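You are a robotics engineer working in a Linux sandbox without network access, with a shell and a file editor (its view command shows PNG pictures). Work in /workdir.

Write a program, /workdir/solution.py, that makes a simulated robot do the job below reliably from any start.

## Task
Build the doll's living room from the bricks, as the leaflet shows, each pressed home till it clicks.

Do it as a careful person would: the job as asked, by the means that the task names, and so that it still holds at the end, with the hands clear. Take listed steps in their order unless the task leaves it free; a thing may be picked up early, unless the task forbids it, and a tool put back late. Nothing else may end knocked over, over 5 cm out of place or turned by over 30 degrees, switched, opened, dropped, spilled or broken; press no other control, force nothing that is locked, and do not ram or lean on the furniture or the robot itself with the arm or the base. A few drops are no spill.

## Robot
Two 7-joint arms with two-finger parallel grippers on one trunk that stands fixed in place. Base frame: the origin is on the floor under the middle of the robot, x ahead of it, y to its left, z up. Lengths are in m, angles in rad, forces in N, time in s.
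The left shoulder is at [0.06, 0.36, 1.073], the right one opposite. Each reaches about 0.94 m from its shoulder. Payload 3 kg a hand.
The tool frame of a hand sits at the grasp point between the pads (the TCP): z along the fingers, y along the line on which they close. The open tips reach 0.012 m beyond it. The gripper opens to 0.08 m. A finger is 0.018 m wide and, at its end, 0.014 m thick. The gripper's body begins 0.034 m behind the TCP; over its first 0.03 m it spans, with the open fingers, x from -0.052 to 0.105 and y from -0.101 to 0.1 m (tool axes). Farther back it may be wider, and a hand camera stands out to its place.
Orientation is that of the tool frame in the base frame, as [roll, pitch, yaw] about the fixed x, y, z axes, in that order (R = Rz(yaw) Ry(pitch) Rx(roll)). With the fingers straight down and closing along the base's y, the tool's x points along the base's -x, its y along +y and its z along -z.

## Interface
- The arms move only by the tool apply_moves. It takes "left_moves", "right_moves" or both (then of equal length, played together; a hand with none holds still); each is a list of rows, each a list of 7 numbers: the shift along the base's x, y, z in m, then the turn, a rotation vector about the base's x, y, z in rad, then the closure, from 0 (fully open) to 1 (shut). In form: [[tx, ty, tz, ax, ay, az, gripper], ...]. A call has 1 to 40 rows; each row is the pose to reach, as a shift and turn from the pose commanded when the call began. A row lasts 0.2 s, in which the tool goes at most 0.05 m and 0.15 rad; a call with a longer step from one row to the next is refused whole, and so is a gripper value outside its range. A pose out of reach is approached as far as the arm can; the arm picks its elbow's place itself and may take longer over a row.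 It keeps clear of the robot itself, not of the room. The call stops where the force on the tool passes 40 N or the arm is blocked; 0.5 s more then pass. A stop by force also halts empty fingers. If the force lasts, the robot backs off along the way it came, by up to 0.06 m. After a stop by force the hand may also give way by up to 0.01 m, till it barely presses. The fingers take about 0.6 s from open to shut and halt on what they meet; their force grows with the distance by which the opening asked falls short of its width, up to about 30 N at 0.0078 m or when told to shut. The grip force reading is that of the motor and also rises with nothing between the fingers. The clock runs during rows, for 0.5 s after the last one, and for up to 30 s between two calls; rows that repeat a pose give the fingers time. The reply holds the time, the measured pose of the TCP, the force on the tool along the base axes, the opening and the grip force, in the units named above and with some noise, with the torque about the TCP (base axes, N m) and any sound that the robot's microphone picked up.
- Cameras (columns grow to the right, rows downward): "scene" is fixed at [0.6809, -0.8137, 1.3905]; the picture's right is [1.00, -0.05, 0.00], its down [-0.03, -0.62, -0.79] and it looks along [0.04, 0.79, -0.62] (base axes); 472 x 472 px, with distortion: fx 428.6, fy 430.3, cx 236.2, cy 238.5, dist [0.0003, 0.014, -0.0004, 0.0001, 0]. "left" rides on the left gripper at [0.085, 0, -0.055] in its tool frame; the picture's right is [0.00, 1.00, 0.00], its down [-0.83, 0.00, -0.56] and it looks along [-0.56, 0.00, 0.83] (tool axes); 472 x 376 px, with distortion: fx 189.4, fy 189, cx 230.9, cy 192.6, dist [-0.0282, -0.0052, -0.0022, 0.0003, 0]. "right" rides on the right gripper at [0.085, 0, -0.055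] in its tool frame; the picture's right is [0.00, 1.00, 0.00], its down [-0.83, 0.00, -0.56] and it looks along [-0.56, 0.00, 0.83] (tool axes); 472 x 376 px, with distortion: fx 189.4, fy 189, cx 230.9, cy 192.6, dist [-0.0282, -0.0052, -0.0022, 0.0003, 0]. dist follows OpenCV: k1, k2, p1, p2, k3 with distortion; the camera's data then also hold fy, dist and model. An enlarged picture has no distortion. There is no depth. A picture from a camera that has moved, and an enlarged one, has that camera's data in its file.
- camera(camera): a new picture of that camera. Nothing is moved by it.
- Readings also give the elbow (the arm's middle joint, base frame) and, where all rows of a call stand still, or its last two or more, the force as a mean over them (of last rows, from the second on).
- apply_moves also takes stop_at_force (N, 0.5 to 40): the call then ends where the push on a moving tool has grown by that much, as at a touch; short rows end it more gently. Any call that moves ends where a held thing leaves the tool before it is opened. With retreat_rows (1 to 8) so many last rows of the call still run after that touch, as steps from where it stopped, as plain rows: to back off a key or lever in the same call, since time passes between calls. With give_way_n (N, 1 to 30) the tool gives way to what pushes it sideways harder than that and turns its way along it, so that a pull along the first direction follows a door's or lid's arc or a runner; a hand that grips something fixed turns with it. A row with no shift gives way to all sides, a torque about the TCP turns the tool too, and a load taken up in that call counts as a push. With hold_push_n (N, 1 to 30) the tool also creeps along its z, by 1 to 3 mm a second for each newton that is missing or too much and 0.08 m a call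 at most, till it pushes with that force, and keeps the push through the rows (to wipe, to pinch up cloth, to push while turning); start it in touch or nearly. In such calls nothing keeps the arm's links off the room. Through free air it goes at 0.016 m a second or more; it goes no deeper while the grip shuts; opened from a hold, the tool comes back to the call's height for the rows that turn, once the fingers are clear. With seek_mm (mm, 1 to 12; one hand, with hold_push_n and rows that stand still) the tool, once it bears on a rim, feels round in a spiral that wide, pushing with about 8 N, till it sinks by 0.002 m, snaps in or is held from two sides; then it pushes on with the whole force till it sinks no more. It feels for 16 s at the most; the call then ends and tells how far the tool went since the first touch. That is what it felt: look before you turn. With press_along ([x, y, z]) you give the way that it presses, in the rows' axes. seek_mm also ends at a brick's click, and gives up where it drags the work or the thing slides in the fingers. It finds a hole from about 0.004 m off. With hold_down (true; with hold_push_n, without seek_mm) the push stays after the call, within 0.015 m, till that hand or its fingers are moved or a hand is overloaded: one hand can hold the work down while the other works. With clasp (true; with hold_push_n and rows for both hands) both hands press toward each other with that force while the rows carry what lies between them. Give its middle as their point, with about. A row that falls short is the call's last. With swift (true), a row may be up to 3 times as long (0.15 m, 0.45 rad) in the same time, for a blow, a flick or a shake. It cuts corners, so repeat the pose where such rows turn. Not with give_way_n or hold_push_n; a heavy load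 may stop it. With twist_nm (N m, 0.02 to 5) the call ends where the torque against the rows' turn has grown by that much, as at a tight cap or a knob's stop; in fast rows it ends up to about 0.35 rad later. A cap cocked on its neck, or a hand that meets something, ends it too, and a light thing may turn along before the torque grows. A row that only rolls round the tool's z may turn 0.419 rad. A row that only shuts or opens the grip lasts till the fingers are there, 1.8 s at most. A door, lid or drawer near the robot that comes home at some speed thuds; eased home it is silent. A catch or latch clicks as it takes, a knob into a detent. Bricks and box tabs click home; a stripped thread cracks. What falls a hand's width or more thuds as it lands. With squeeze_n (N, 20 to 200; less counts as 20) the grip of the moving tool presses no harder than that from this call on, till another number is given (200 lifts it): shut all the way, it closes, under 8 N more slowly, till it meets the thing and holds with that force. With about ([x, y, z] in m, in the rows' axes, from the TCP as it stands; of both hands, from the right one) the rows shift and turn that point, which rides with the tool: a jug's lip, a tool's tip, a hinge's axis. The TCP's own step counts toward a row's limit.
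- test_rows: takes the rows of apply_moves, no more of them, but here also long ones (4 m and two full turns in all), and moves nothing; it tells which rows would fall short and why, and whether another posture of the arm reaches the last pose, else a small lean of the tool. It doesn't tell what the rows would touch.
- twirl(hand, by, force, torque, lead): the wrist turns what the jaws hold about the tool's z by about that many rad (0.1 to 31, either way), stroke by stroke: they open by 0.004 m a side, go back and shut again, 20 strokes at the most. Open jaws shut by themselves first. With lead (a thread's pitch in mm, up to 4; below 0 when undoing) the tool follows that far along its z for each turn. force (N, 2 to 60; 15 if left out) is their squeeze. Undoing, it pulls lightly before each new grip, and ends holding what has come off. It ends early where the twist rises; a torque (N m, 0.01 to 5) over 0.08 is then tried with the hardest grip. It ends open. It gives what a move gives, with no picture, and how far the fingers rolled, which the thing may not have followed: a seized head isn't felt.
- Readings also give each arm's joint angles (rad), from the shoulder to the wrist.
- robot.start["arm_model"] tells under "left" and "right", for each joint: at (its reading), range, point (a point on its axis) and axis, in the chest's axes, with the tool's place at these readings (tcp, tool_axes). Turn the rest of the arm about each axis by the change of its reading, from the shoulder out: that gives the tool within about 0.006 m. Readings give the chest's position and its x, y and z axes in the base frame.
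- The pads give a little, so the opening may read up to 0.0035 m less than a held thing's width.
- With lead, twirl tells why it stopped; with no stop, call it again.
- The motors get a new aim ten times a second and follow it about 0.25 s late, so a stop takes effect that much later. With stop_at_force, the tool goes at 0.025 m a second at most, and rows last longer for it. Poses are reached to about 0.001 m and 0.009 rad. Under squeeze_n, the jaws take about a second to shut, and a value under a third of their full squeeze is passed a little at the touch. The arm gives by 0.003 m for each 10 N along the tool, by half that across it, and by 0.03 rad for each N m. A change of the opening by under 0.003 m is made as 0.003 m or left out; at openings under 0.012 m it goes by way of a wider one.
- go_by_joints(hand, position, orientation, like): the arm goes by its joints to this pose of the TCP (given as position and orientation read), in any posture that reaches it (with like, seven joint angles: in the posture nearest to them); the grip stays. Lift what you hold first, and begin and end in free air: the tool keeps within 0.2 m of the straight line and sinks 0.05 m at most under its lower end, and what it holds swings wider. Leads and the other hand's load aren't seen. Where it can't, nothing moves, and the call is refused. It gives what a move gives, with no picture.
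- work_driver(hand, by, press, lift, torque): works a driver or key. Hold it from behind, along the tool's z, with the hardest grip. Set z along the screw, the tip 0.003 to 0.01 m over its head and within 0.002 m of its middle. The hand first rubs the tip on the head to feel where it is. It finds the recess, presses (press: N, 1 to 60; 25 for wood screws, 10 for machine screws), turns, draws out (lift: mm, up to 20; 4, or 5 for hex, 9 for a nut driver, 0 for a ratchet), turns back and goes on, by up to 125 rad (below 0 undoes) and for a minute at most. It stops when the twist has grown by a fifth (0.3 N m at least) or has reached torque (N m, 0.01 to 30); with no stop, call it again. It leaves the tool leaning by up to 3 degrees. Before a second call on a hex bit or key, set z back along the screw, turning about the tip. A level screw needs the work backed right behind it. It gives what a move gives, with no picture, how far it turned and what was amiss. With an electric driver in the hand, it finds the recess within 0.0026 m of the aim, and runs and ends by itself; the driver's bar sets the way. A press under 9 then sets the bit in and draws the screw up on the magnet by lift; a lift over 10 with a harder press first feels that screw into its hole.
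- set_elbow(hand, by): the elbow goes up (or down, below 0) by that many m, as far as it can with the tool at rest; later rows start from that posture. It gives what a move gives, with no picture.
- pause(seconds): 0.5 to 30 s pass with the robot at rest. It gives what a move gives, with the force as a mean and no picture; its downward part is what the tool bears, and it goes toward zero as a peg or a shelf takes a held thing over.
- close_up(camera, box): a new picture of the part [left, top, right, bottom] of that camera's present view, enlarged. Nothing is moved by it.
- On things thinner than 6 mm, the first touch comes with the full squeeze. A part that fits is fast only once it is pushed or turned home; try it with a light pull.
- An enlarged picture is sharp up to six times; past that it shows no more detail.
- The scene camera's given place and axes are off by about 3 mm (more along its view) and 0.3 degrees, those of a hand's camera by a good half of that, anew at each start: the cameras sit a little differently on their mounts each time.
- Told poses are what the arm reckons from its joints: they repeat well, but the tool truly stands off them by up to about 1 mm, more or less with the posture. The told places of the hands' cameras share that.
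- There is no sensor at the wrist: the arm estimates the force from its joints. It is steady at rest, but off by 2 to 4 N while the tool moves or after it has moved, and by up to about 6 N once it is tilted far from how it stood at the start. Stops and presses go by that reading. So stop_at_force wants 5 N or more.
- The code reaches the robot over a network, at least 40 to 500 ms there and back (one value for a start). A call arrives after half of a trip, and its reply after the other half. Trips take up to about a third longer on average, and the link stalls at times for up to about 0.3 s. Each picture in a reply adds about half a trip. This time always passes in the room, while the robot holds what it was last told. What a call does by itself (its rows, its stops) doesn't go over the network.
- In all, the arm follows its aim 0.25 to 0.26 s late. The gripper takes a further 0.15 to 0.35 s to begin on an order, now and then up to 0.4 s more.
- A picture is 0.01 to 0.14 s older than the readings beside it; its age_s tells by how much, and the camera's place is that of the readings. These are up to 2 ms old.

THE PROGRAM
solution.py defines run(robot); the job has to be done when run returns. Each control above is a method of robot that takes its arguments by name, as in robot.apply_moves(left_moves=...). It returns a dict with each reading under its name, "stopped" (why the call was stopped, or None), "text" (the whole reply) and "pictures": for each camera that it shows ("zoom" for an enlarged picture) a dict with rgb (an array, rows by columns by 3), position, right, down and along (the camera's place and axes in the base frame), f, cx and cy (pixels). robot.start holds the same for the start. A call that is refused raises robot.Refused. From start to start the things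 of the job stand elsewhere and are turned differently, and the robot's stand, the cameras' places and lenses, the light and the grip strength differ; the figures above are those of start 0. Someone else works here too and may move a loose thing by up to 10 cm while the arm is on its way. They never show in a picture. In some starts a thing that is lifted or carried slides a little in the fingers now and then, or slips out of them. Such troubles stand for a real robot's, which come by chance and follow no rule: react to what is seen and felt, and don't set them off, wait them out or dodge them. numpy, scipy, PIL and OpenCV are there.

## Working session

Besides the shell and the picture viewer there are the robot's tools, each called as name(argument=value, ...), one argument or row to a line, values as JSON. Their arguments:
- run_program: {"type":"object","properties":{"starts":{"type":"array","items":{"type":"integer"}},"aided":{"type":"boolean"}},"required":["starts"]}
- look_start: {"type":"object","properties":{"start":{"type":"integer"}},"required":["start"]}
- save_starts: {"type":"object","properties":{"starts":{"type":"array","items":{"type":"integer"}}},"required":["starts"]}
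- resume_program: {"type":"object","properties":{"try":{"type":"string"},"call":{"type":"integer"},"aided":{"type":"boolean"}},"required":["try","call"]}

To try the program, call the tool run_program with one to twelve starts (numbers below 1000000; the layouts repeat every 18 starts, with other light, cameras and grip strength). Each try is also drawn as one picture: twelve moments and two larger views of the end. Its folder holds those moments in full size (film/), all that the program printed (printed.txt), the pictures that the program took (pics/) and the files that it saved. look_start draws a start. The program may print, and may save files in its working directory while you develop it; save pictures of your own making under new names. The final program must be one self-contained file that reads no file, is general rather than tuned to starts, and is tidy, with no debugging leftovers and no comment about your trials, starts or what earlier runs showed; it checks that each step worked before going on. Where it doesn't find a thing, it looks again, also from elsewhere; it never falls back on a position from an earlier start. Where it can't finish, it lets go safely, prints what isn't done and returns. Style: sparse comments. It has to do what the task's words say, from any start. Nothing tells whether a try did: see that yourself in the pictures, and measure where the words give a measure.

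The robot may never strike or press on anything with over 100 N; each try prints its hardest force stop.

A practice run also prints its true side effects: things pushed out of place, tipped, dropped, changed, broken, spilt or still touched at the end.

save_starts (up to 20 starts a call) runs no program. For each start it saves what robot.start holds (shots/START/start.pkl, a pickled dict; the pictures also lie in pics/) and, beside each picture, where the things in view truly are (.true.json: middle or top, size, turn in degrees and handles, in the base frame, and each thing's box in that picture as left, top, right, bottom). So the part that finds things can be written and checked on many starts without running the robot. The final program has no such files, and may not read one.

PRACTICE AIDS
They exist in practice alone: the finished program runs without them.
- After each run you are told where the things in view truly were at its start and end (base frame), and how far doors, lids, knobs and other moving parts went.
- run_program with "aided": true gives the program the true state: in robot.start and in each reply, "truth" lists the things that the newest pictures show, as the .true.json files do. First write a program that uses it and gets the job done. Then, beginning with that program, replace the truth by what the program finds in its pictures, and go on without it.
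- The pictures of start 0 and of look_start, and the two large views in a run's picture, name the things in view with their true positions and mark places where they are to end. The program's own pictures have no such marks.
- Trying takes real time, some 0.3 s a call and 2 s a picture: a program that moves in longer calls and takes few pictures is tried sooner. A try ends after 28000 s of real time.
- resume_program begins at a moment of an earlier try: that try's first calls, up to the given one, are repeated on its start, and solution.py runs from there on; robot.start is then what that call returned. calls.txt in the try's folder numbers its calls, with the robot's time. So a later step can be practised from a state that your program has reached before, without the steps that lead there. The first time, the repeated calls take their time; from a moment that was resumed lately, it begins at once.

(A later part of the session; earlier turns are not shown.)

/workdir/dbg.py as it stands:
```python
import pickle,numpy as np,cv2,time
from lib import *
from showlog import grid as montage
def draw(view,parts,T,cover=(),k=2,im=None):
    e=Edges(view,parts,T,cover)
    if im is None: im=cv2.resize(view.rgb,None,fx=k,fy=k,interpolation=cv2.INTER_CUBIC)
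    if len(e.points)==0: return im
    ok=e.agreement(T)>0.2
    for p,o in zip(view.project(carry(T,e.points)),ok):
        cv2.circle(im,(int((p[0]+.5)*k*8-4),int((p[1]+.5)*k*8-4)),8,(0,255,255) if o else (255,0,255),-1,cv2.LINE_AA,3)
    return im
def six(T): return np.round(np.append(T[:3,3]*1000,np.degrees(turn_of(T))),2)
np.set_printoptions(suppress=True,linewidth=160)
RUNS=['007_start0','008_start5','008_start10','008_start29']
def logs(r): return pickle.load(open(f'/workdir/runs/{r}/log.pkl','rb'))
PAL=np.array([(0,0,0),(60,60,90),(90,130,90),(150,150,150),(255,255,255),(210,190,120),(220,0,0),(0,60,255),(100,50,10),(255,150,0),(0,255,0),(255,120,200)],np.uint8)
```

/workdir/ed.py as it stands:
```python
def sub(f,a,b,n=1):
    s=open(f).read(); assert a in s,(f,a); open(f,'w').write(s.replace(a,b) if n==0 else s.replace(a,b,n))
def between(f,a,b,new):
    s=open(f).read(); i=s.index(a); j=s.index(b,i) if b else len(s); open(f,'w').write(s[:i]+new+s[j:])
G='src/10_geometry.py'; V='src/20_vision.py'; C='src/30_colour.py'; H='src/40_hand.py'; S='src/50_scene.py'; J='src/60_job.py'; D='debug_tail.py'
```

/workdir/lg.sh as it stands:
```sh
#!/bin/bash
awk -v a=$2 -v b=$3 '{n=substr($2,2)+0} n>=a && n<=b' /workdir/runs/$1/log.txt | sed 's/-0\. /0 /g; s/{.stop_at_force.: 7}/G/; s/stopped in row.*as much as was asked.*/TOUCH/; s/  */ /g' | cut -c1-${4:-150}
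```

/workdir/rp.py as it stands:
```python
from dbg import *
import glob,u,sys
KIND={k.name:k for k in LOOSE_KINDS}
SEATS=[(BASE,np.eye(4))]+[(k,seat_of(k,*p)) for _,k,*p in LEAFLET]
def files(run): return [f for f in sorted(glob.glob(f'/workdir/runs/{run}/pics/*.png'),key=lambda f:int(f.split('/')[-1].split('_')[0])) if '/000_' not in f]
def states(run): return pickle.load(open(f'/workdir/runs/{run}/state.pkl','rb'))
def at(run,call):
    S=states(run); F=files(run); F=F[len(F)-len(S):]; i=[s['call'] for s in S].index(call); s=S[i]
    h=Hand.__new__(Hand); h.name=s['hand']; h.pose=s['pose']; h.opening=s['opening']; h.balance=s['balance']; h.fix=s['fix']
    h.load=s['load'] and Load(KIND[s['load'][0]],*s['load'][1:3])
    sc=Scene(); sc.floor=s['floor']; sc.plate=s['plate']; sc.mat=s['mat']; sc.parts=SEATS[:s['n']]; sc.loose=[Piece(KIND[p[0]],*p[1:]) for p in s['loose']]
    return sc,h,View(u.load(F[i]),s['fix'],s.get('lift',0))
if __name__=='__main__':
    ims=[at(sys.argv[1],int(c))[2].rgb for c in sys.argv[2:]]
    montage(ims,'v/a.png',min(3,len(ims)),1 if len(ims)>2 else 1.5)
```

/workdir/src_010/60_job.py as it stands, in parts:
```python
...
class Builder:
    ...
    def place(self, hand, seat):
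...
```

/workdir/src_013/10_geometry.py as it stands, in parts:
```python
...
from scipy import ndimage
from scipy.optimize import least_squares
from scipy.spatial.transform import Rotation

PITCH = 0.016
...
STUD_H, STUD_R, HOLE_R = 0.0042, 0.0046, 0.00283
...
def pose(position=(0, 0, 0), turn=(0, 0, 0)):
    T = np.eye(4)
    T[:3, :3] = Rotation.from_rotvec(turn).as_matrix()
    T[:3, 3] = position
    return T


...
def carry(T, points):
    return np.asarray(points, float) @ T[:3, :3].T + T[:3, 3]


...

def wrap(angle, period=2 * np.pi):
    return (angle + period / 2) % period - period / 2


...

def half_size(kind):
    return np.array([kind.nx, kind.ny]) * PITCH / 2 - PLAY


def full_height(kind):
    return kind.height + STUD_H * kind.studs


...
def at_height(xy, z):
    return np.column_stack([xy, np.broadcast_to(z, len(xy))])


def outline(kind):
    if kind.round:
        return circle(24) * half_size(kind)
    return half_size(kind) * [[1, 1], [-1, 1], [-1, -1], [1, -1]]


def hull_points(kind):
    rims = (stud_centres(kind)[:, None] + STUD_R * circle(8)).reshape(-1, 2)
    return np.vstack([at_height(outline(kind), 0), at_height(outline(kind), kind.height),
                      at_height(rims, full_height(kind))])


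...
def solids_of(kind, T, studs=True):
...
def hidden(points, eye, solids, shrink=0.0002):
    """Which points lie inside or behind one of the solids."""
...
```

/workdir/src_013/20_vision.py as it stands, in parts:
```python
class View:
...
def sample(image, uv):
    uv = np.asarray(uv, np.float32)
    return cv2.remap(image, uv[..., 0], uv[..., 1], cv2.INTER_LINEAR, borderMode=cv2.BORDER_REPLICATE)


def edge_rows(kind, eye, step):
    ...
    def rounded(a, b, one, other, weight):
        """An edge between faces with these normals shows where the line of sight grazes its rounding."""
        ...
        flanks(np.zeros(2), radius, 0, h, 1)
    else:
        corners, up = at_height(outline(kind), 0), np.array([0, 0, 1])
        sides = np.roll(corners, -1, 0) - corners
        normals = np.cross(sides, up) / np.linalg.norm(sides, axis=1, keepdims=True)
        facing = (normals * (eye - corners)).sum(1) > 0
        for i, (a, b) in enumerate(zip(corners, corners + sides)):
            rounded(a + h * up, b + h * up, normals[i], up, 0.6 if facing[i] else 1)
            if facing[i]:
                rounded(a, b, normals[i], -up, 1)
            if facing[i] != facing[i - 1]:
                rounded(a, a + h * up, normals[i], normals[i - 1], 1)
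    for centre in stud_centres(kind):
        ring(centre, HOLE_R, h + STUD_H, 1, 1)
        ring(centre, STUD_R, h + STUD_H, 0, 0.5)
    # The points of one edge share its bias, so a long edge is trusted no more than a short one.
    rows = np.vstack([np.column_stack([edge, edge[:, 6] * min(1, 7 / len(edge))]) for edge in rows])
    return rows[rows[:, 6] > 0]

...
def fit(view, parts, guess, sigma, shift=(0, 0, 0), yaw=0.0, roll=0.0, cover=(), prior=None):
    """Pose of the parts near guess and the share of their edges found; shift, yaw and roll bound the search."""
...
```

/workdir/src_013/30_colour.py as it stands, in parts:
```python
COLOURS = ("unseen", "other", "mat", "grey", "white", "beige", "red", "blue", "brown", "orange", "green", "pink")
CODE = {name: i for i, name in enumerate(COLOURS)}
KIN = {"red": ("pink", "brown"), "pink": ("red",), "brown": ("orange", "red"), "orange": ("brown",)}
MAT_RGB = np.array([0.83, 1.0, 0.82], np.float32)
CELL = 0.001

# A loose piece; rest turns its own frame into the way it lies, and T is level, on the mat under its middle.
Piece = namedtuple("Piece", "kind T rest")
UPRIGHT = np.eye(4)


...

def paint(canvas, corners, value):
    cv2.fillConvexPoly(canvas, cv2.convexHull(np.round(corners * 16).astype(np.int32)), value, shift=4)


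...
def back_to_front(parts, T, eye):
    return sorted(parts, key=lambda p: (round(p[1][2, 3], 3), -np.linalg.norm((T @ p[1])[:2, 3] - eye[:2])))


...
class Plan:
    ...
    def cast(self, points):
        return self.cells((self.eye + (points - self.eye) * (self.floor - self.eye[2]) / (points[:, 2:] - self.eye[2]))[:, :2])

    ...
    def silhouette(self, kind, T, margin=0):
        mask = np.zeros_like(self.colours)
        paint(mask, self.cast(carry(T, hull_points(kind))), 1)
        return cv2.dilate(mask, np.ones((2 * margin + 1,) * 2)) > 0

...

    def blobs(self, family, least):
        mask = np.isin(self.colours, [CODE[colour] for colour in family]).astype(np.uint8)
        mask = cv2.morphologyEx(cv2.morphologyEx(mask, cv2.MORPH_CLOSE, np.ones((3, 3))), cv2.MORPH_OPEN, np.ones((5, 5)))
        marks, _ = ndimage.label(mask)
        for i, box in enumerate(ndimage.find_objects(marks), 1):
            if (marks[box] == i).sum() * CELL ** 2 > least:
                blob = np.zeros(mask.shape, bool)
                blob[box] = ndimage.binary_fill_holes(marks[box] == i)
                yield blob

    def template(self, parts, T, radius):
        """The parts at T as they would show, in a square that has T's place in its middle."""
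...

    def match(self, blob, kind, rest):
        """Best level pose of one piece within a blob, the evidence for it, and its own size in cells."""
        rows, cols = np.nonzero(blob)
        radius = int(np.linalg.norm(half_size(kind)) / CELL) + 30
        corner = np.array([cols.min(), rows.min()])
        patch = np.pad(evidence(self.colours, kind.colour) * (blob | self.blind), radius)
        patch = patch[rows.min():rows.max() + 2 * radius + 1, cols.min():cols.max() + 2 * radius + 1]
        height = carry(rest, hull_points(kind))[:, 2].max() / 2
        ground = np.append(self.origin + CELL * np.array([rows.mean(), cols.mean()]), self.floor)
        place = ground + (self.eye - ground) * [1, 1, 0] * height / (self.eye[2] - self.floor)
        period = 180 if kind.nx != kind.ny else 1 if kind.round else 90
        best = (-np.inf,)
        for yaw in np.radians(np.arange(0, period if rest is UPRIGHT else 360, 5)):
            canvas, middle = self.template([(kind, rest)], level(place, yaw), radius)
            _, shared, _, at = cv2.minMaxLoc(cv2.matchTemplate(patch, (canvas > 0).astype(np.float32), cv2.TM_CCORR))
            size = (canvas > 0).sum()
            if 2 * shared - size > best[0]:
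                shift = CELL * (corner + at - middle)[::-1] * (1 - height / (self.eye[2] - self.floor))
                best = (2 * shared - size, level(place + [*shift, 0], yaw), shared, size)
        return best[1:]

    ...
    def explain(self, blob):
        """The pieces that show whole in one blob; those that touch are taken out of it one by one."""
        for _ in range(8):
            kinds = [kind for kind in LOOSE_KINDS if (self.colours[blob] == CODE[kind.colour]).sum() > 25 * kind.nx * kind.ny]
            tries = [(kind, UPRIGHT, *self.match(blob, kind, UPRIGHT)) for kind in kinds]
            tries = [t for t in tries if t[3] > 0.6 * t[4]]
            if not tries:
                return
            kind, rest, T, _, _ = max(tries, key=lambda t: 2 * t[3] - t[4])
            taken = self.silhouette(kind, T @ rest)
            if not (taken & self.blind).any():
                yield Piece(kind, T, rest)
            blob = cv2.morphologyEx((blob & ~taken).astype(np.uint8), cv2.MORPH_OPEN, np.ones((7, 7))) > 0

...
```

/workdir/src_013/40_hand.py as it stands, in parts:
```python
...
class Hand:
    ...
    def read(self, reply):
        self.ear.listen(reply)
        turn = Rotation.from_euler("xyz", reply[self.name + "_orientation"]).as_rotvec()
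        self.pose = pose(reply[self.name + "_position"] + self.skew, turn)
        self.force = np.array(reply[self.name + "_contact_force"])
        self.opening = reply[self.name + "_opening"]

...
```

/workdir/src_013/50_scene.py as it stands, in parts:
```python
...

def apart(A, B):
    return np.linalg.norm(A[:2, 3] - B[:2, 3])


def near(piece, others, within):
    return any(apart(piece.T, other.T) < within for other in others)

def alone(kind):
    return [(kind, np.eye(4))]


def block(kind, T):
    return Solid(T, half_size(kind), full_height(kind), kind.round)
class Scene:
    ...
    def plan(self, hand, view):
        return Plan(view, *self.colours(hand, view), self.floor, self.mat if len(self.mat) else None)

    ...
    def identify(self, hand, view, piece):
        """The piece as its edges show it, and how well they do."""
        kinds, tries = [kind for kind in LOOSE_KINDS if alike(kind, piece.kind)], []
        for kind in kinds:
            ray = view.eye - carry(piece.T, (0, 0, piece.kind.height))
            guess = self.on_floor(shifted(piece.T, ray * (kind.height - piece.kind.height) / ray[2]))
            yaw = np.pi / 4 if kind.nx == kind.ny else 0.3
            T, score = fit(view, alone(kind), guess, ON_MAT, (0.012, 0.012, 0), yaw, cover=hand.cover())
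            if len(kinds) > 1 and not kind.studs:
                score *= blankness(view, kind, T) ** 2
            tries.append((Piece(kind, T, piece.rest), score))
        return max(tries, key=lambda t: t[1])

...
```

```bash
cd /workdir && sed -n 305,348p src/60_job.py; ./lg.sh 013_start117 415 450 220; cat runs/013_start117/printed.txt
```

```text
        for _ in range(3):
            self.travel(hand, self.free_spot(hand) @ inverse(hand.load.T), 0.02)
            view = hand.look()
            self.scene.see_load(hand, view)
            self.scene.scan(hand, view)
            T = self.free_spot(hand)
            if apart(T, hand.pose @ hand.load.T) < 0.03:
                break
        kind, tool = hand.load.kind, T @ inverse(hand.load.T)
        self.travel(hand, tool, 0)
        hand.feel(shifted(tool, (0, 0, -0.002)))
        self.release(hand)
        self.scene.loose.append(Piece(kind, T, UPRIGHT))
        hand.rise(self.safe_height(hand))

    def clear_away(self, pieces):
        """Carries one of these pieces to a free place."""
        grasp = min(self.grasps(pieces), key=lambda grasp: grasp.cost, default=None)
        if grasp is None:
            raise Setback("what is in the way can't be gripped")
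        self.pick(grasp.piece.kind, grasp)
        self.put_down(grasp.hand)

    def fetch(self, kind, seat):
        """Returns a hand that holds the piece upright and can reach its seat."""
        for _ in range(4):
            grasp = self.choose(kind, seat)
            if grasp.final:
                self.make_reachable(grasp.hand, kind, seat)
            if self.pick(kind, grasp).final and grasp.final:
                return grasp.hand
            self.put_down(grasp.hand)
        raise Setback(f"the {kind.name} can't be gripped upright")

    # Pressing it home

    def way_round(self, hand, kind, seat, tool, gap):
        """Of the turns that look the same, the one with room for the tool and the camera on the hand's own side."""
        options = []
        for quarters in range(0, 4, 1 if kind.nx == kind.ny else 2):
            turned = seat @ quarter_turn(quarters)
            there = self.scene.plate @ shifted(turned, (0, 0, STUD_H)) @ tool
            room = clearance(hand_points(there, gap), self.scene.built() + self.scene.lying(), -1)
            turn = abs(hand.heading(there) + hand.side * np.pi / 2)
 659.0 #415 close_up {'camera': 'right', 'box': [118, 128, 342, 307]} 
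 659.0 #415 fit see_seat base plate [0.23 0.14 0.05 | -0.03 0.00 -0.14] 0.87
 659.0 #415 fit see_seat red 2x3 brick [-0.07 -0.38 -0.18 | 0.35 0.13 -0.13] 0.87
 659.0 #415 see_seat => [-0.07 -0.38 -0.18 | 0.35 0.13 -0.13]
 659.0 #415 add ======== 14 brown 2x2 brick [-48.00 -80.00 6.40 | 0.00 0.00 0.00]
 659.0 #415 slide_plate [ 0.04 -0.05 0. ] from [682.16 0.03 745.24 | -0.03 0.00 -1.17]
 659.0 #415 contact => right[0.00 0.00 22.60 | 0.00 -0.00 0.00]
 664.5 #416 mv r 14 [-38.1 80.5 27.2] [ 0. -0.1 -89.6] -> [0.6823, -0.0011, 0.8487] F [-1.6, -1.0, 0.4] o 0.066 0.1 
 664.5 #416 take_stock 
 664.5 #417 camera {'camera': 'right'} 
 664.5 #417 fit track_plate base plate [0.30 -1.03 -0.06 | 0.01 0.11 0.05] 0.76
 664.5 #417 misfit 0.0000
 664.5 #417 identify => green round brick 765 151 -4 z -0.2 d 1.6 0.71
 666.9 #418 mv r 1 [ 0.1 -0.4 -30. ] [0. 0. 0.1] -> [0.6824, -0.0002, 0.819] F [-0.5, -1.1, 1.3] o 0.066 0.0 
 670.1 #419 mv r 14 [ 0 -1.3 -59.7] [0. 0. 0.] -> [0.6829, -0.0018, 0.7688] F [-0.7, -0.5, 0.9] o 0.066 0.1 G ["TOUCH
 672.7 #420 mv r 10 [ 39.7 -49. 0. ] [0 0 0.] -> [0.7227, -0.0507, 0.7687] F [-3.4, 0.1, 5.6] o 0.0658 0.1 {'hold_push_n': 6, 'press_along': [0, 0, -1]} 
 674.3 #421 mv r 5 [ 0. 0. 50.] [0 0 0.] -> [0.7221, -0.0512, 0.815] F [-0.5, -0.5, 0.8] o 0.066 0.1 
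 675.0 #422 mv r 1 [ 0. 0.7 33.7] [-0.1 -0.2 0. ] -> [0.7217, -0.0499, 0.849] F [-0.6, -0.9, -0.7] o 0.066 0.0 
 675.0 #422 take_stock 
 675.0 #423 camera {'camera': 'right'} 
 675.0 #423 fit track_plate base plate [-0.30 -1.23 -0.56 | 0.00 0.12 0.73] 0.77
 675.0 #423 misfit 0.0000
 675.0 #423 identify => green round brick 766 149 -4 z -0.2 d 2.1 0.72
 675.0 #423 identify => pink round plate 826 163 3 z -0.1 d 2.0 0.60
 675.0 #423 identify => white 2x2 brick 890 228 87 z 0.2 d 2.6 0.54
 675.0 #423 slide_plate => [721.83 -51.19 744.63 | 0.00 0.12 -0.44]
 675.0 #423 pick right [759.19 -365.35 745.02 | -0.00 -0.00 -90.50] cost 0.24 final True gap 0.048 heading 179 tilt 0
 681.6 #424 mv r 20 [ 30.5 -258.7 -23.4] [ 0 0. 148.2] -> [0.7531, -0.3089, 0.8256] F [-0.9, -0.7, 0.6] o 0.048 0.1 
 683.2 #425 mv r 5 [ 6.7 -56.6 -5.1] [0 0 32.4] -> [0.759, -0.3656, 0.8204] F [-0.4, -0.8, 0.6] o 0.048 0.2 
 683.2 #426 camera {'camera': 'right'} 
 683.2 #426 identify => white 2x2 brick 698 -350 4 z -0.0 d 20.5 0.78
 683.2 #426 identify => brown 2x2 brick 760 -365 89 z -0.1 d 1.0 0.89
 685.3 #427 mv r 4 [ 0.3 -0.3 -31.6] [0 0. -0.3] -> [0.7597, -0.3655, 0.7895] F [-0.2, -0.8, 0.2] o 0.048 0.1 
 687.3 #428 mv r 7 [ -0.4 -0.4 -24.1] [0 0. 0.] -> [0.7591, -0.3662, 0.7645] F [-0.7, -0.4, 0.2] o 0.048 0.0 G 
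 688.8 #429 mv r 3 [0. 0. 0.] [0 0. 0.] -> [0.7591, -0.3663, 0.7645] F [-0.4, -0.3, 1.1] o 0.0312 22.8 
 688.8 #429 set_on 
 690.6 #430 mv r 6 [ 0. 0. 61.2] [0. 0. 0.] -> [0.7598, -0.366, 0.8262] F [-0.6, -0.8, 0.0] o 0.0312 22.8 
 694.0 #431 mv r 14 [-87.2 235. -0.5] [ -0.1 0.1 -89.7] -> [0.6718, -0.1316, 0.8254] F [-1.2, -0.2, -0.3] o 0.031 23.5 
 694.0 #432 close_up {'camera': 'right', 'box': [94, 82, 364, 297]} 
 694.0 #432 fit see_load brown 2x2 brick [-0.12 -0.73 -3.74 | 0.17 0.03 -0.15] 0.82
 694.0 #432 fit see_load brown 2x2 brick [0.01 -0.04 0.02 | 0.02 0.01 -0.15] 0.82
 694.0 #432 see_load => True [-0.11 -0.58 -2.85 | 0.02 0.01 -0.15]
 694.0 #432 fit track_plate base plate [-0.61 2.04 0.21 | -0.05 0.00 0.12] 0.85
 694.0 #432 misfit 0.0000
 696.0 #433 mv r 1 [0.9 1.6 4.3] [0 -0.1 0.3] -> [0.6734, -0.1293, 0.8299] F [0.3, 0.2, 0.1] o 0.0 16.2 ['stopped in row 1 (right hand): the held thing left the tool; the commanded pose is now the measured one']
 696.0 #433 SETBACK in set_on stopped in row 1 (right hand): the held thing left the tool; the commanded pose is now the measured one
 696.0 #433 recover 
 697.7 #434 mv r 3 [0. 0. 0.] [0 0. 0.] -> [0.6733, -0.1293, 0.8299] F [0.2, 0.0, 0.1] o 0.0401 0.0 
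 699.5 #435 mv r 6 [ 0. 0. 65.8] [ 0. 0. -0.] -> [0.6729, -0.1297, 0.8952] F [-0.7, 0.0, -0.3] o 0.0401 0.1 
 699.5 #435 take_stock 
 699.5 #436 camera {'camera': 'right'} 
 699.5 #436 fit track_plate base plate [1.06 -0.85 -0.90 | -0.04 -0.02 0.17] 0.62
 699.5 #436 misfit 0.0000
 699.5 #436 identify => white 2x2 brick 335 45 50 z -0.2 d 39.7 0.27
 699.5 #436 identify => white 2x2 brick 339 102 43 z 0.1 d 28.2 0.37
 699.5 #436 identify => brown 2x2 brick 673 -124 1 z 0.2 d 1.1 0.60
 699.5 #436 add ======== 14 brown 2x2 brick [-48.00 -80.00 6.40 | 0.00 0.00 0.00]
 703.9 #437 mv r 10 [ -73.2 -290.8 90.5] [-0.1 -0.3 0 ] -> [0.5998, -0.4206, 0.9864] F [-0.4, 0.0, 0.2] o 0.0799 0.0 
 707.2 #438 mv l 14 [ 120. -159.9 -10.1] [0 0. 91.] -> [0.7193, 0.2612, 0.9755] F [-0.7, -1.3, 1.2] o 0.0799 0.0 
 707.2 #439 camera {'camera': 'left'} 
 707.2 #439 fit track_plate base plate [-0.88 -2.14 -0.18 | 0.02 0.01 -0.37] 0.83
 707.2 #439 misfit 0.0000
 707.2 #439 identify => green round brick 766 149 -0 z -0.0 d 1.2 0.80
 707.2 #439 identify => pink round plate 828 164 2 z -0.0 d 1.4 0.62
 707.2 #439 identify => white 2x2 brick 892 227 -1 z 0.0 d 1.3 0.61
 710.8 #440 mv l 8 [-119.9 159.8 10.4] [ 0. 0. -0.] -> [0.5997, 0.4208, 0.9853] F [-0.4, -5.4, 0.7] o 0.0799 0.0 
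 714.2 #441 mv r 14 [119.9 160.1 -10.7] [ 0 0 -90.] -> [0.7196, -0.2601, 0.9752] F [-1.2, -0.7, 0.0] o 0.0799 0.1 
 714.2 #442 camera {'camera': 'right'} 
 714.2 #442 fit track_plate base plate [-0.24 1.95 0.38 | 0.03 0.04 0.38] 0.64
 714.2 #442 misfit 0.0000
 714.2 #442 identify => brown 2x2 brick 674 -122 0 z -0.0 d 1.8 0.62
 714.2 #442 identify => white 2x2 brick 697 -352 4 z 0.1 d 0.3 0.75
 714.2 #442 identify => orange 2x6 plate 700 -258 -2 z 0.1 d 1.0 0.54
 714.2 #442 identify => white 2x2 brick 1079 -136 11 z 0.0 d 21.0 0.18
 718.5 #443 mv r 8 [-119.8 -160.5 10.5] [0 0. 0.] -> [0.5998, -0.4202, 0.9859] F [-0.1, -0.2, 0.2] o 0.0799 0.1 
 721.2 #444 mv l 11 [ 99.7 -339.8 -9.4] [0. 0. 0.] -> [0.6988, 0.081, 0.9767] F [-1.7, -1.0, 3.1] o 0.0799 0.1 
 721.2 #445 camera {'camera': 'left'} 
 721.2 #445 fit track_plate base plate [0.87 -2.26 -0.23 | -0.01 0.04 -0.34] 0.67
 721.2 #445 misfit 0.0000
 721.2 #445 identify => brown 2x2 brick 676 -139 1 z 0.1 d 1.1 0.80
 721.2 #445 identify => green round brick 766 150 -4 z -0.0 d 2.5 0.71
 721.2 #445 identify => pink round plate 828 165 2 z -0.0 d 0.8 0.54
 721.2 #445 identify => white 2x2 brick 890 228 -1 z 0.0 d 1.2 0.58
 725.5 #446 mv l 11 [-99.6 339.8 9.1] [0 0. 0.] -> [0.5996, 0.421, 0.9857] F [-1.5, -2.2, 1.4] o 0.0799 0.1 
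 728.5 #447 mv r 11 [100. 339.6 -10.2] [ 0. 0. -0.] -> [0.7, -0.0799, 0.9756] F [-0.2, -0.8, 1.3] o 0.0799 0.1 
 728.5 #448 camera {'camera': 'right'} 
 728.5 #448 fit track_plate base plate [-0.97 1.87 -0.09 | 0.03 0.04 0.01] 0.55
 728.5 #448 misfit 0.0000
 728.5 #448 identify => brown 2x2 brick 675 -132 -1 z 0.0 d 1.2 0.68
 728.5 #448 identify => orange 2x6 plate 697 -256 0 z 0.1 d 2.4 0.63
 728.5 #448 identify => white 2x2 brick 697 -352 6 z 0.1 d 0.4 0.73
 728.5 #448 identify => green round brick 766 152 -2 z -0.0 d 3.5 0.58
 728.5 #448 identify => pink round plate 827 168 -3 z 0.0 d 0.9 0.45
 728.5 #448 identify => white 2x2 brick 890 229 2 z 0.0 d 3.2 0.62
 728.5 #448 identify => white 2x2 brick 1027 -215 34 z -0.0 d 23.5 0.22
 728.5 #448 identify => brown 2x2 brick 675 -132 -1 z 0.0 d 7.1 0.67
 733.6 #449 mv r 11 [ -99.8 -340.2 10.3] [0. 0. 0.] -> [0.6004, -0.4213, 0.9856] F [-0.1, -0.2, 0.3] o 0.0799 0.1 
 735.4 #450 mv l 6 [119.6 19.8 -9.9] [0. 0. 0.] -> [0.7193, 0.4403, 0.9756] F [0.1, -0.6, 2.2] o 0.0799 0.0 
trying again: stopped in row 7 (left hand): the held thing left the tool; the commanded pose is now the measured one
trying again: stopped in row 1 (right hand): the held thing left the tool; the commanded pose is now the measured one
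trying again: no brown 2x2 brick is to be had
trying again: no brown 2x2 brick is to be had
trying again: what is in the way can't be gripped
trying again: no brown 2x2 brick is to be had
trying again: no brown 2x2 brick is to be had
trying again: no brown 2x2 brick is to be had
stopped: no brown 2x2 brick is to be had
not built: the last 6 pieces of the leaflet, from the brown 2x2 brick on
clicks 14 pulled [-0.042  0.012  0.   ]
sim 1163 real 2349
```

```bash
cd /workdir && python3 - <<'E'
from rp import *
S=states('013_start117')
print([(s['call'],s['hand']) for s in S if 420<s['call']<480])
E
```

```text
[(423, 'right'), (426, 'right'), (432, 'right'), (436, 'right'), (439, 'left'), (442, 'right'), (445, 'left'), (448, 'right'), (451, 'left'), (454, 'right'), (457, 'left'), (460, 'right'), (463, 'left'), (466, 'right'), (468, 'right'), (471, 'left'), (474, 'right'), (477, 'left')]
```

```bash
cd /workdir && python3 - <<'E'
from rp import *
ims=[at('013_start117',c)[2].rgb for c in (432,436,442,448)]
montage(ims,'v/a.png',2,1.6)
E
```

```text
(no output)
```

View /workdir/v/a.png

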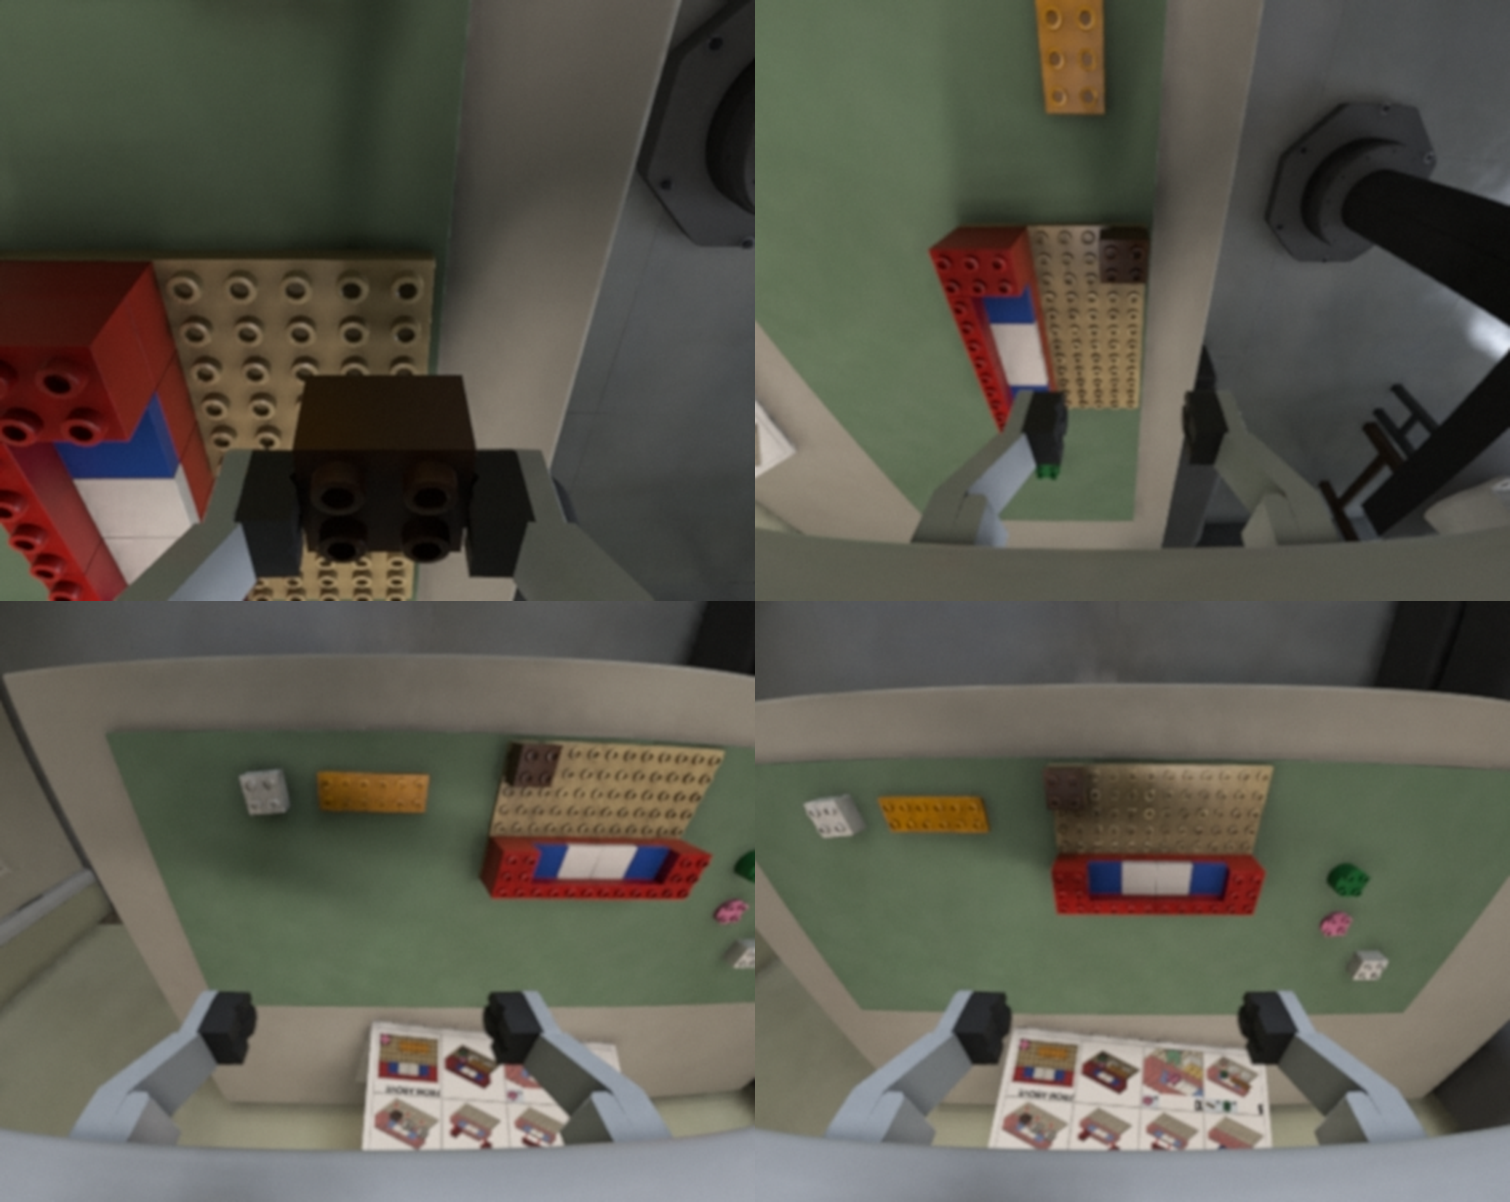

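```bash
cd /workdir && python3 - <<'E'
import glob,re
for f in sorted(glob.glob('runs/01*/log.txt')):
    L=open(f).read().split('\n'); t0=None
    for i,l in enumerate(L):
        m=re.match(r'\s*([\d.]+) #(\d+) (.*)',l)
        if not m: continue
        t,c,r=m.groups(); r=r.strip()
        if r.startswith('add ====='): cur=r[13:r.index('[')]
        if r.startswith(('set_on','put_down')): t0=float(t); moves=0
        if r.startswith('mv') and t0: moves+=1
        if r.startswith('mv') and 'left the tool' in r:
            print(f[5:18],'#'+c,cur,'dt %.1f'%(float(t)-t0),'move',moves,r[:90],r[r.index('stopped'):][:18], 'thud' in r)
E
grep -c "slid" runs/013*/printed.txt; cat runs/013_start124/printed.txt; grep -n "SETBACK" runs/013*/log.txt | grep -v 117 | cut -c1-170
```

```text
011_start102/ #126 3 red 2x3 brick  dt 2.8 move 2 mv l 13 [ -25.  -314.5    0.8] [-0.1 -0.1 87.4] -> [0.7526, 0.344, 0.8068] F [2.4, 0.3, 2. stopped in row 4 ( False
013_start108/ #189 6 white tile  dt 4.0 move 2 mv r 10 [-36.8 293.8   0.1] [-0.  -0.  -5.1] -> [0.7334, -0.0392, 0.8027] F [1.5, 0.8, -0. stopped in row 8 ( False
013_start115/ #228 7 white tile  dt 3.6 move 2 mv r 13 [-110.5  340.4    0.2] [  0.    0.  -86.7] -> [0.7875, -0.2254, 0.8066] F [-0.1, - stopped in row 6 ( False
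013_start115/ #463 15 white 2x2 brick  dt 3.5 move 2 mv r 9 [  8.6 277.6   0.9] [-0.  -0.  -7.1] -> [0.704, -0.253, 0.8277] F [-0.3, -0.7, 0.8] stopped in row 3 ( False
013_start117/ #337 11 red 1x4 brick  dt 3.6 move 2 mv l 9 [  49.4 -263.3    0. ] [ 0.   0.  -0.8] -> [0.7294, 0.0863, 0.8261] F [-1.9, -1.1,  stopped in row 7 ( False
013_start117/ #433 14 brown 2x2 brick  dt 7.2 move 3 mv r 1 [0.9 1.6 4.3] [-0.  -0.1  0.3] -> [0.6734, -0.1293, 0.8299] F [0.3, 0.2, 0.1] o 0.0 stopped in row 1 ( False
runs/013_start108/printed.txt:0
runs/013_start109/printed.txt:0
runs/013_start110/printed.txt:0
runs/013_start111/printed.txt:0
runs/013_start112/printed.txt:0
runs/013_start113/printed.txt:0
runs/013_start114/printed.txt:0
runs/013_start115/printed.txt:0
runs/013_start116/printed.txt:0
runs/013_start117/printed.txt:0
runs/013_start124/printed.txt:0
runs/013_start125/printed.txt:0
trying again: the base plate is not felt where it was seen
the living room is built
clicks 20 pulled [-0.092  0.026  0.   ]
sim 928 real 2199
runs/013_start108/log.txt:467: 325.6 #189 SETBACK in set_on stopped in row 8 (right hand): the held thing left the tool; the commanded pose is now the measured one
runs/013_start108/log.txt:695: 467.2 #289 SETBACK in pick the blue tile is no longer there
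runs/013_start110/log.txt:57:  28.3 #11 SETBACK in slide_plate the base plate has moved
runs/013_start111/log.txt:304: 243.8 #118 SETBACK in pick the red 2x3 brick is no longer there
runs/013_start112/log.txt:1104: 725.7 #467 SETBACK in pick the white 2x2 brick is no longer there
runs/013_start115/log.txt:118: 102.1 #44 SETBACK in pick the red 2x3 brick is no longer there
runs/013_start115/log.txt:573: 399.7 #228 SETBACK in set_on stopped in row 6 (right hand): the held thing left the tool; the commanded pose is now the measured one
runs/013_start115/log.txt:1114: 799.6 #463 SETBACK in set_on stopped in row 3 (right hand): the held thing left the tool; the commanded pose is now the measured one
runs/013_start124/log.txt:58:  30.7 #13 SETBACK in slide_plate the base plate is not felt where it was seen
runs/013_start124/log.txt:1421: 918.3 #592 SETBACK in contact the base plate is out of reach
```

```bash
cd /workdir && python3 - <<'E'
from rp import *
ims=[]
for n in (108,109,110,111,112,113,114,115,116,124,125):
    r=f'013_start{n}'; c=states(r)[-1]['call']; ims.append(at(r,c)[2].rgb)
montage(ims,'v/a.png',4,1)
E
```

```text
(no output)
```

View /workdir/v/a.png

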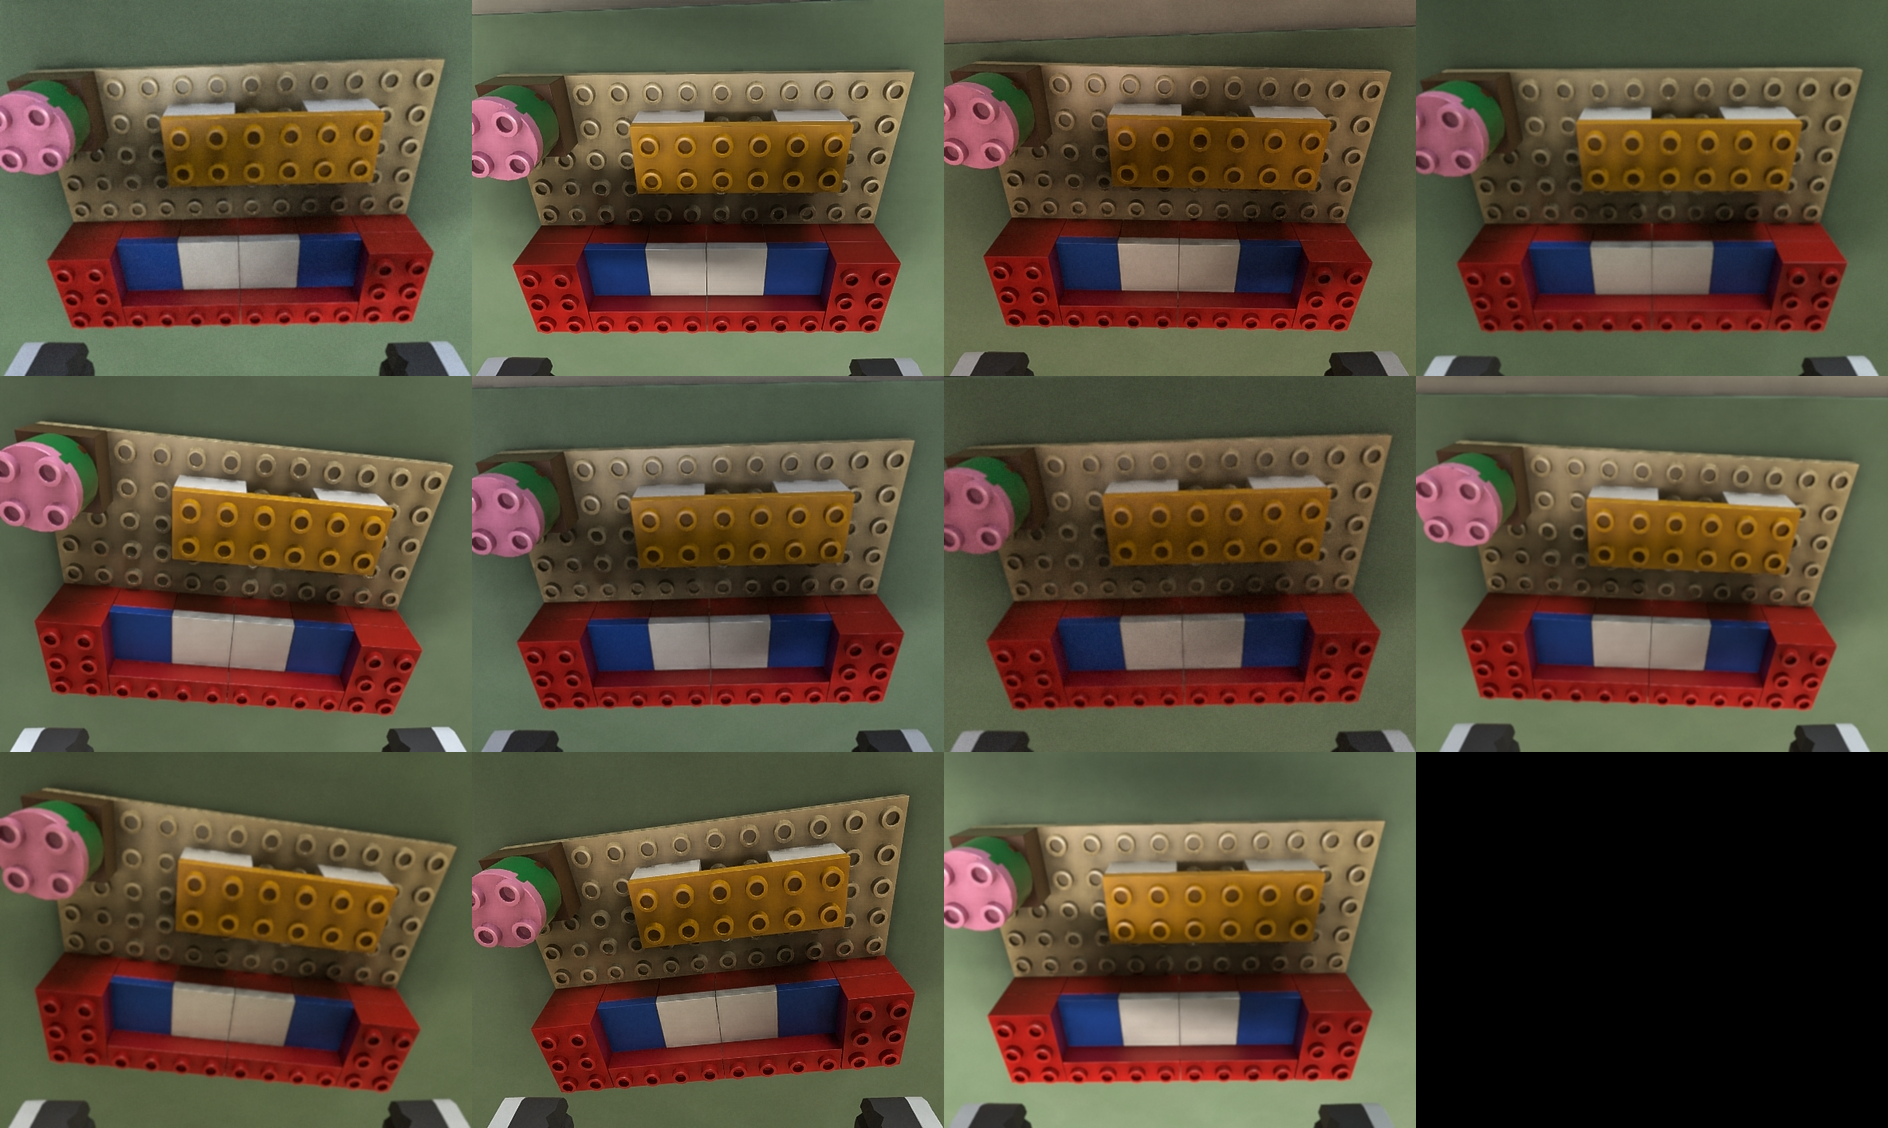

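```bash
cd /workdir && cat > src/35_stray.py <<'E'


VOXEL = 0.002
HUNT_RADIUS = 0.06
ASKEW = (0.002, 0.002, 0.002, 0.05, 0.05, 0.05)


def skin(kind, step):
    """Points spread over a piece's faces, and for each its outward normal times the area that it stands for."""
    half = np.append(half_size(kind), kind.height / 2)
    counts = np.ceil(2 * half / step).astype(int)
    cells = (np.argwhere(np.ones(counts)) + 0.5) / counts * 2 - 1
    points, normals = [], []
    for axis, side in itertools.product(range(3), (-1, 1)):
        face = cells[cells[:, axis] == cells[0, axis]]
        face[:, axis] = side
        normal = np.tile(np.eye(3)[axis] * side * 4 * half.prod() / half[axis] / len(face), (len(face), 1))
        if kind.round:
            face[:, :2] *= np.sqrt(1 - face[:, 1::-1] ** 2 / 2)
            normal = (normal if axis == 2 else face * (1, 1, 0) * np.abs(normal).max()) * np.pi / 4
        points.append(face * half + (0, 0, half[2]))
        normals.append(normal)
    return np.vstack(points), np.vstack(normals)


class Hunt:
    """Looks around a place for a piece in any pose, by the colours that the known things don't account for."""

    def __init__(self, kind, place, known, floor):
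        self.kind, self.known, self.floor = kind, known, floor
        self.solids = [solid for part in known for solid in solids_of(*part, studs=False) if apart(solid.frame, pose(place)) < 0.25]
        self.middle = np.array([0, 0, kind.height / 2])
        self.place = np.array([*place[:2], floor])
        reach = HUNT_RADIUS + np.linalg.norm(half_size(kind)) + 0.005
        self.origin = self.place - (reach, reach, 0)
        self.shape = np.ceil(np.array([2 * reach, 2 * reach, 0.1]) / VOXEL).astype(int)
        self.voxels = self.origin + VOXEL * (np.argwhere(np.ones(self.shape)) + 0.5)
        self.ground = np.zeros(self.shape[:2])
        for other, T in known:
            layer = np.zeros(self.ground.shape, np.uint8)
            paint(layer, ((carry(T, at_height(outline(other), 0)) - self.origin) / VOXEL - 0.5)[:, 1::-1], 1)
            height = T[2, 3] - floor + other.height + 0.7 * STUD_H * other.studs
            self.ground = np.maximum(self.ground, height * cv2.erode(layer, np.ones((3, 3))))
        points, normals = skin(kind, 0.005)
        self.points = np.vstack([points, hull_points(kind)[::3 if kind.round else 1][:24]]) - self.middle
        self.normals = normals / (np.linalg.norm(normals, axis=1).sum() / 4)
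        self.views, self.gains = [], []

    def add(self, view, plan, cover):
        gain = cv2.GaussianBlur(plan.surprise(self.kind.colour, self.known), (0, 0), 1.2)
        gain = sample(gain, plan.cast(self.voxels).reshape(self.shape[0], -1, 2)).ravel()
        self.gains.append(gain * ~hidden(self.voxels, view.eye, self.solids, 0.002))
        self.views.append((view, cover + self.solids))

    def settle(self, xy, R):
        """Lowers pieces with these middles and turns till they touch; their heights, and how well the colours suit."""
        points = (self.points @ R.transpose(0, 2, 1) + at_height(xy, 0)[:, None]).astype(np.float32)
        i, j = np.moveaxis(np.clip(((points[..., :2] - self.origin[:2]) / VOXEL).astype(int), 0, self.shape[0] - 1), -1, 0)
        height = (self.ground[i, j] - points[..., 2]).max(1)
        k = np.clip(((points[..., 2] + height[:, None]) / VOXEL).astype(int), 0, self.shape[2] - 1)
        voxel = np.ravel_multi_index((i, j, k), self.shape)[:, :len(self.normals)]
        worth = 0
        for (view, _), gain in zip(self.views, self.gains):
            sight = view.eye - at_height(xy, self.floor + height)
            sight = np.einsum("ni,nij->nj", sight / np.linalg.norm(sight, axis=1, keepdims=True), R)
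            worth = worth + (np.maximum(sight @ self.normals.T, 0) * gain[voxel]).sum(1)
        return self.floor + height, worth / len(self.views)

    def climb(self, xy, R, random):
        """Improves each of these poses by ever smaller random steps."""
        for size in np.geomspace(1, 0.08, 24):
            steps = size * random.normal(size=(8, len(xy), 5)) * (0.005, 0.005, 0.12, 0.12, 0.25)
            steps[0] = 0
            xys = (xy + steps[..., :2]).reshape(-1, 2)
            Rs = Rotation.from_rotvec(steps[..., 2:].reshape(-1, 3)).as_matrix() @ np.tile(R, (8, 1, 1))
            heights, worth = self.settle(xys, Rs)
            best = worth.reshape(8, -1).argmax(0) * len(xy) + np.arange(len(xy))
            xy, R = xys[best], Rs[best]
        return [(worth[b], pose((*xys[b], heights[b]), Rotation.from_matrix(Rs[b]).as_rotvec())) for b in best]

    def candidates(self):
        """The poses of the piece's middle that suit the colours best, for each face that it may lie on."""
        random, found = np.random.default_rng(0), []
        for face in Rotation.from_rotvec(np.pi / 2 * np.eye(3) * (1, 1, 0)):
            xy = self.place[:2] + random.uniform(-HUNT_RADIUS, HUNT_RADIUS, (5000, 2))
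            tilts = random.normal(size=(5000, 3)) * (0.4, 0.4, 0) * random.integers(2, size=(5000, 1))
            R = (Rotation.from_rotvec(tilts) * Rotation.from_euler("z", random.uniform(0, 2 * np.pi, (5000, 1))) * face).as_matrix()
            best = np.argsort(-self.settle(xy, R)[1])[:40]
            found += self.climb(xy[best], R[best], random)
        distinct, corners = [], at_height(outline(self.kind), self.middle[2])
        corners = np.vstack([corners, corners * (1, 1, -1)])
        for worth, T in sorted(found, key=lambda f: -f[0]):
            if all(cdist(carry(T, corners), carry(other, corners)).min(1).max() > 0.005 for _, other in distinct):
                distinct.append((worth, T))
        return [(worth, T) for worth, T in distinct[:8] if worth > distinct[0][0] - 0.2]

    def find(self):
        """The pose that colours and edges bear out best, the share of its edges seen, and how much new colour it explains."""
        tries = []
        for (worth, T), flip in itertools.product(self.candidates(), (0, np.pi)):
            T = T @ pose(turn=(flip, 0, 0)) @ pose(-self.middle)
            scores = []
            for view, cover in self.views * 2:
                T, score = fit(view, alone(self.kind), T, ASKEW, (0.002, 0.002, 0), 0.08, cover=cover)
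                scores.append(score)
            tries.append((T, np.mean(scores[len(self.views):]), worth))
        return max(tries, key=lambda t: t[1] + 0.5 * t[2])
E
python3 - <<'E'
from ed import *
sub(G,"from scipy.optimize import least_squares\n","from scipy.optimize import least_squares\nfrom scipy.spatial.distance import cdist\n")
sub(S,'''def apart(A, B):
    return np.linalg.norm(A[:2, 3] - B[:2, 3])


''','')
sub(S,'''def alone(kind):
    return [(kind, np.eye(4))]


''','')
sub(G,'''def wrap(angle''','''def apart(A, B):
    return np.linalg.norm(A[:2, 3] - B[:2, 3])


def wrap(angle''')
sub(G,'''def half_size(kind):''','''def alone(kind):
    return [(kind, np.eye(4))]


def half_size(kind):''')
sub(C,'''# A loose piece; rest turns its own frame into the way it lies, and T is level, on the mat under its middle.
Piece = namedtuple("Piece", "kind T rest")
UPRIGHT = np.eye(4)
''','''Piece = namedtuple("Piece", "kind T")
''')
sub(C,"def match(self, blob, kind, rest):","def match(self, blob, kind):")
sub(C,"height = carry(rest, hull_points(kind))[:, 2].max() / 2","height = full_height(kind) / 2")
sub(C,"np.arange(0, period if rest is UPRIGHT else 360, 5)","np.arange(0, period, 5)")
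sub(C,"self.template([(kind, rest)], level","self.template(alone(kind), level")
sub(C,'''            tries = [(kind, UPRIGHT, *self.match(blob, kind, UPRIGHT)) for kind in kinds]
            tries = [t for t in tries if t[3] > 0.6 * t[4]]
            if not tries:
                return
            kind, rest, T, _, _ = max(tries, key=lambda t: 2 * t[3] - t[4])
            taken = self.silhouette(kind, T @ rest)
            if not (taken & self.blind).any():
                yield Piece(kind, T, rest)
''','''            tries = [(kind, *self.match(blob, kind)) for kind in kinds]
            tries = [(2 * shared - size, Piece(kind, T)) for kind, T, shared, size in tries if shared > 0.6 * size]
            if not tries:
                return
            _, piece = max(tries, key=lambda t: t[0])
            taken = self.silhouette(*piece)
            if not (taken & self.blind).any():
                yield piece
''')
sub(C,'''    def blobs(self, family, least):''','''    def surprise(self, colour, known):
        """How much better each cell suits this colour than what should show there, from -1 to 1."""
        expected = np.where(self.on_mat, CODE["mat"], CODE["grey"]).astype(np.uint8)
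        for kind, T in back_to_front(known, np.eye(4), self.eye):
            paint(expected, self.cast(carry(T, hull_points(kind))), CODE[kind.colour])
        usual = np.zeros(expected.shape, np.float32)
        for code in np.unique(expected):
            around = cv2.dilate((expected == code).astype(np.uint8), np.ones((5, 5)))
            usual = np.maximum(usual, around * likeness(self.colours, COLOURS[code]))
        return likeness(self.colours, colour) - usual

    def blobs(self, family, least):''')
sub(C,'''def paint(canvas''','''def likeness(colours, colour):
    worth = np.zeros(len(COLOURS), np.float32)
    worth[[CODE[name] for name in SHADES.get(colour, ())]] = 0.6
    worth[CODE[colour]] = 1
    return worth[colours]


def paint(canvas''')
sub(C,'''MAT_RGB =''','''SHADES = {**KIN, "brown": ("orange", "red", "other"), "white": ("grey",), "beige": ("brown", "orange"), "grey": ("white", "beige", "mat")}
MAT_RGB =''')
sub(S,"Piece(kind, T, piece.rest)","Piece(kind, T)")
sub(J,"Piece(kind, T, UPRIGHT)","Piece(kind, T)")
sub(V,'''            if facing[i]:
                rounded(a, b, normals[i], -up, 1)
''','''            if facing[i] or eye[2] < 0:
                rounded(a, b, normals[i], -up, 1)
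''')
E
grep -n "rest\b" src/*.py
```

```text
src/40_hand.py:154:        fast, rest, start = self.ear.fast, self.force[2], self.aim
src/40_hand.py:160:            missing = most - (self.force[2] - rest)
```

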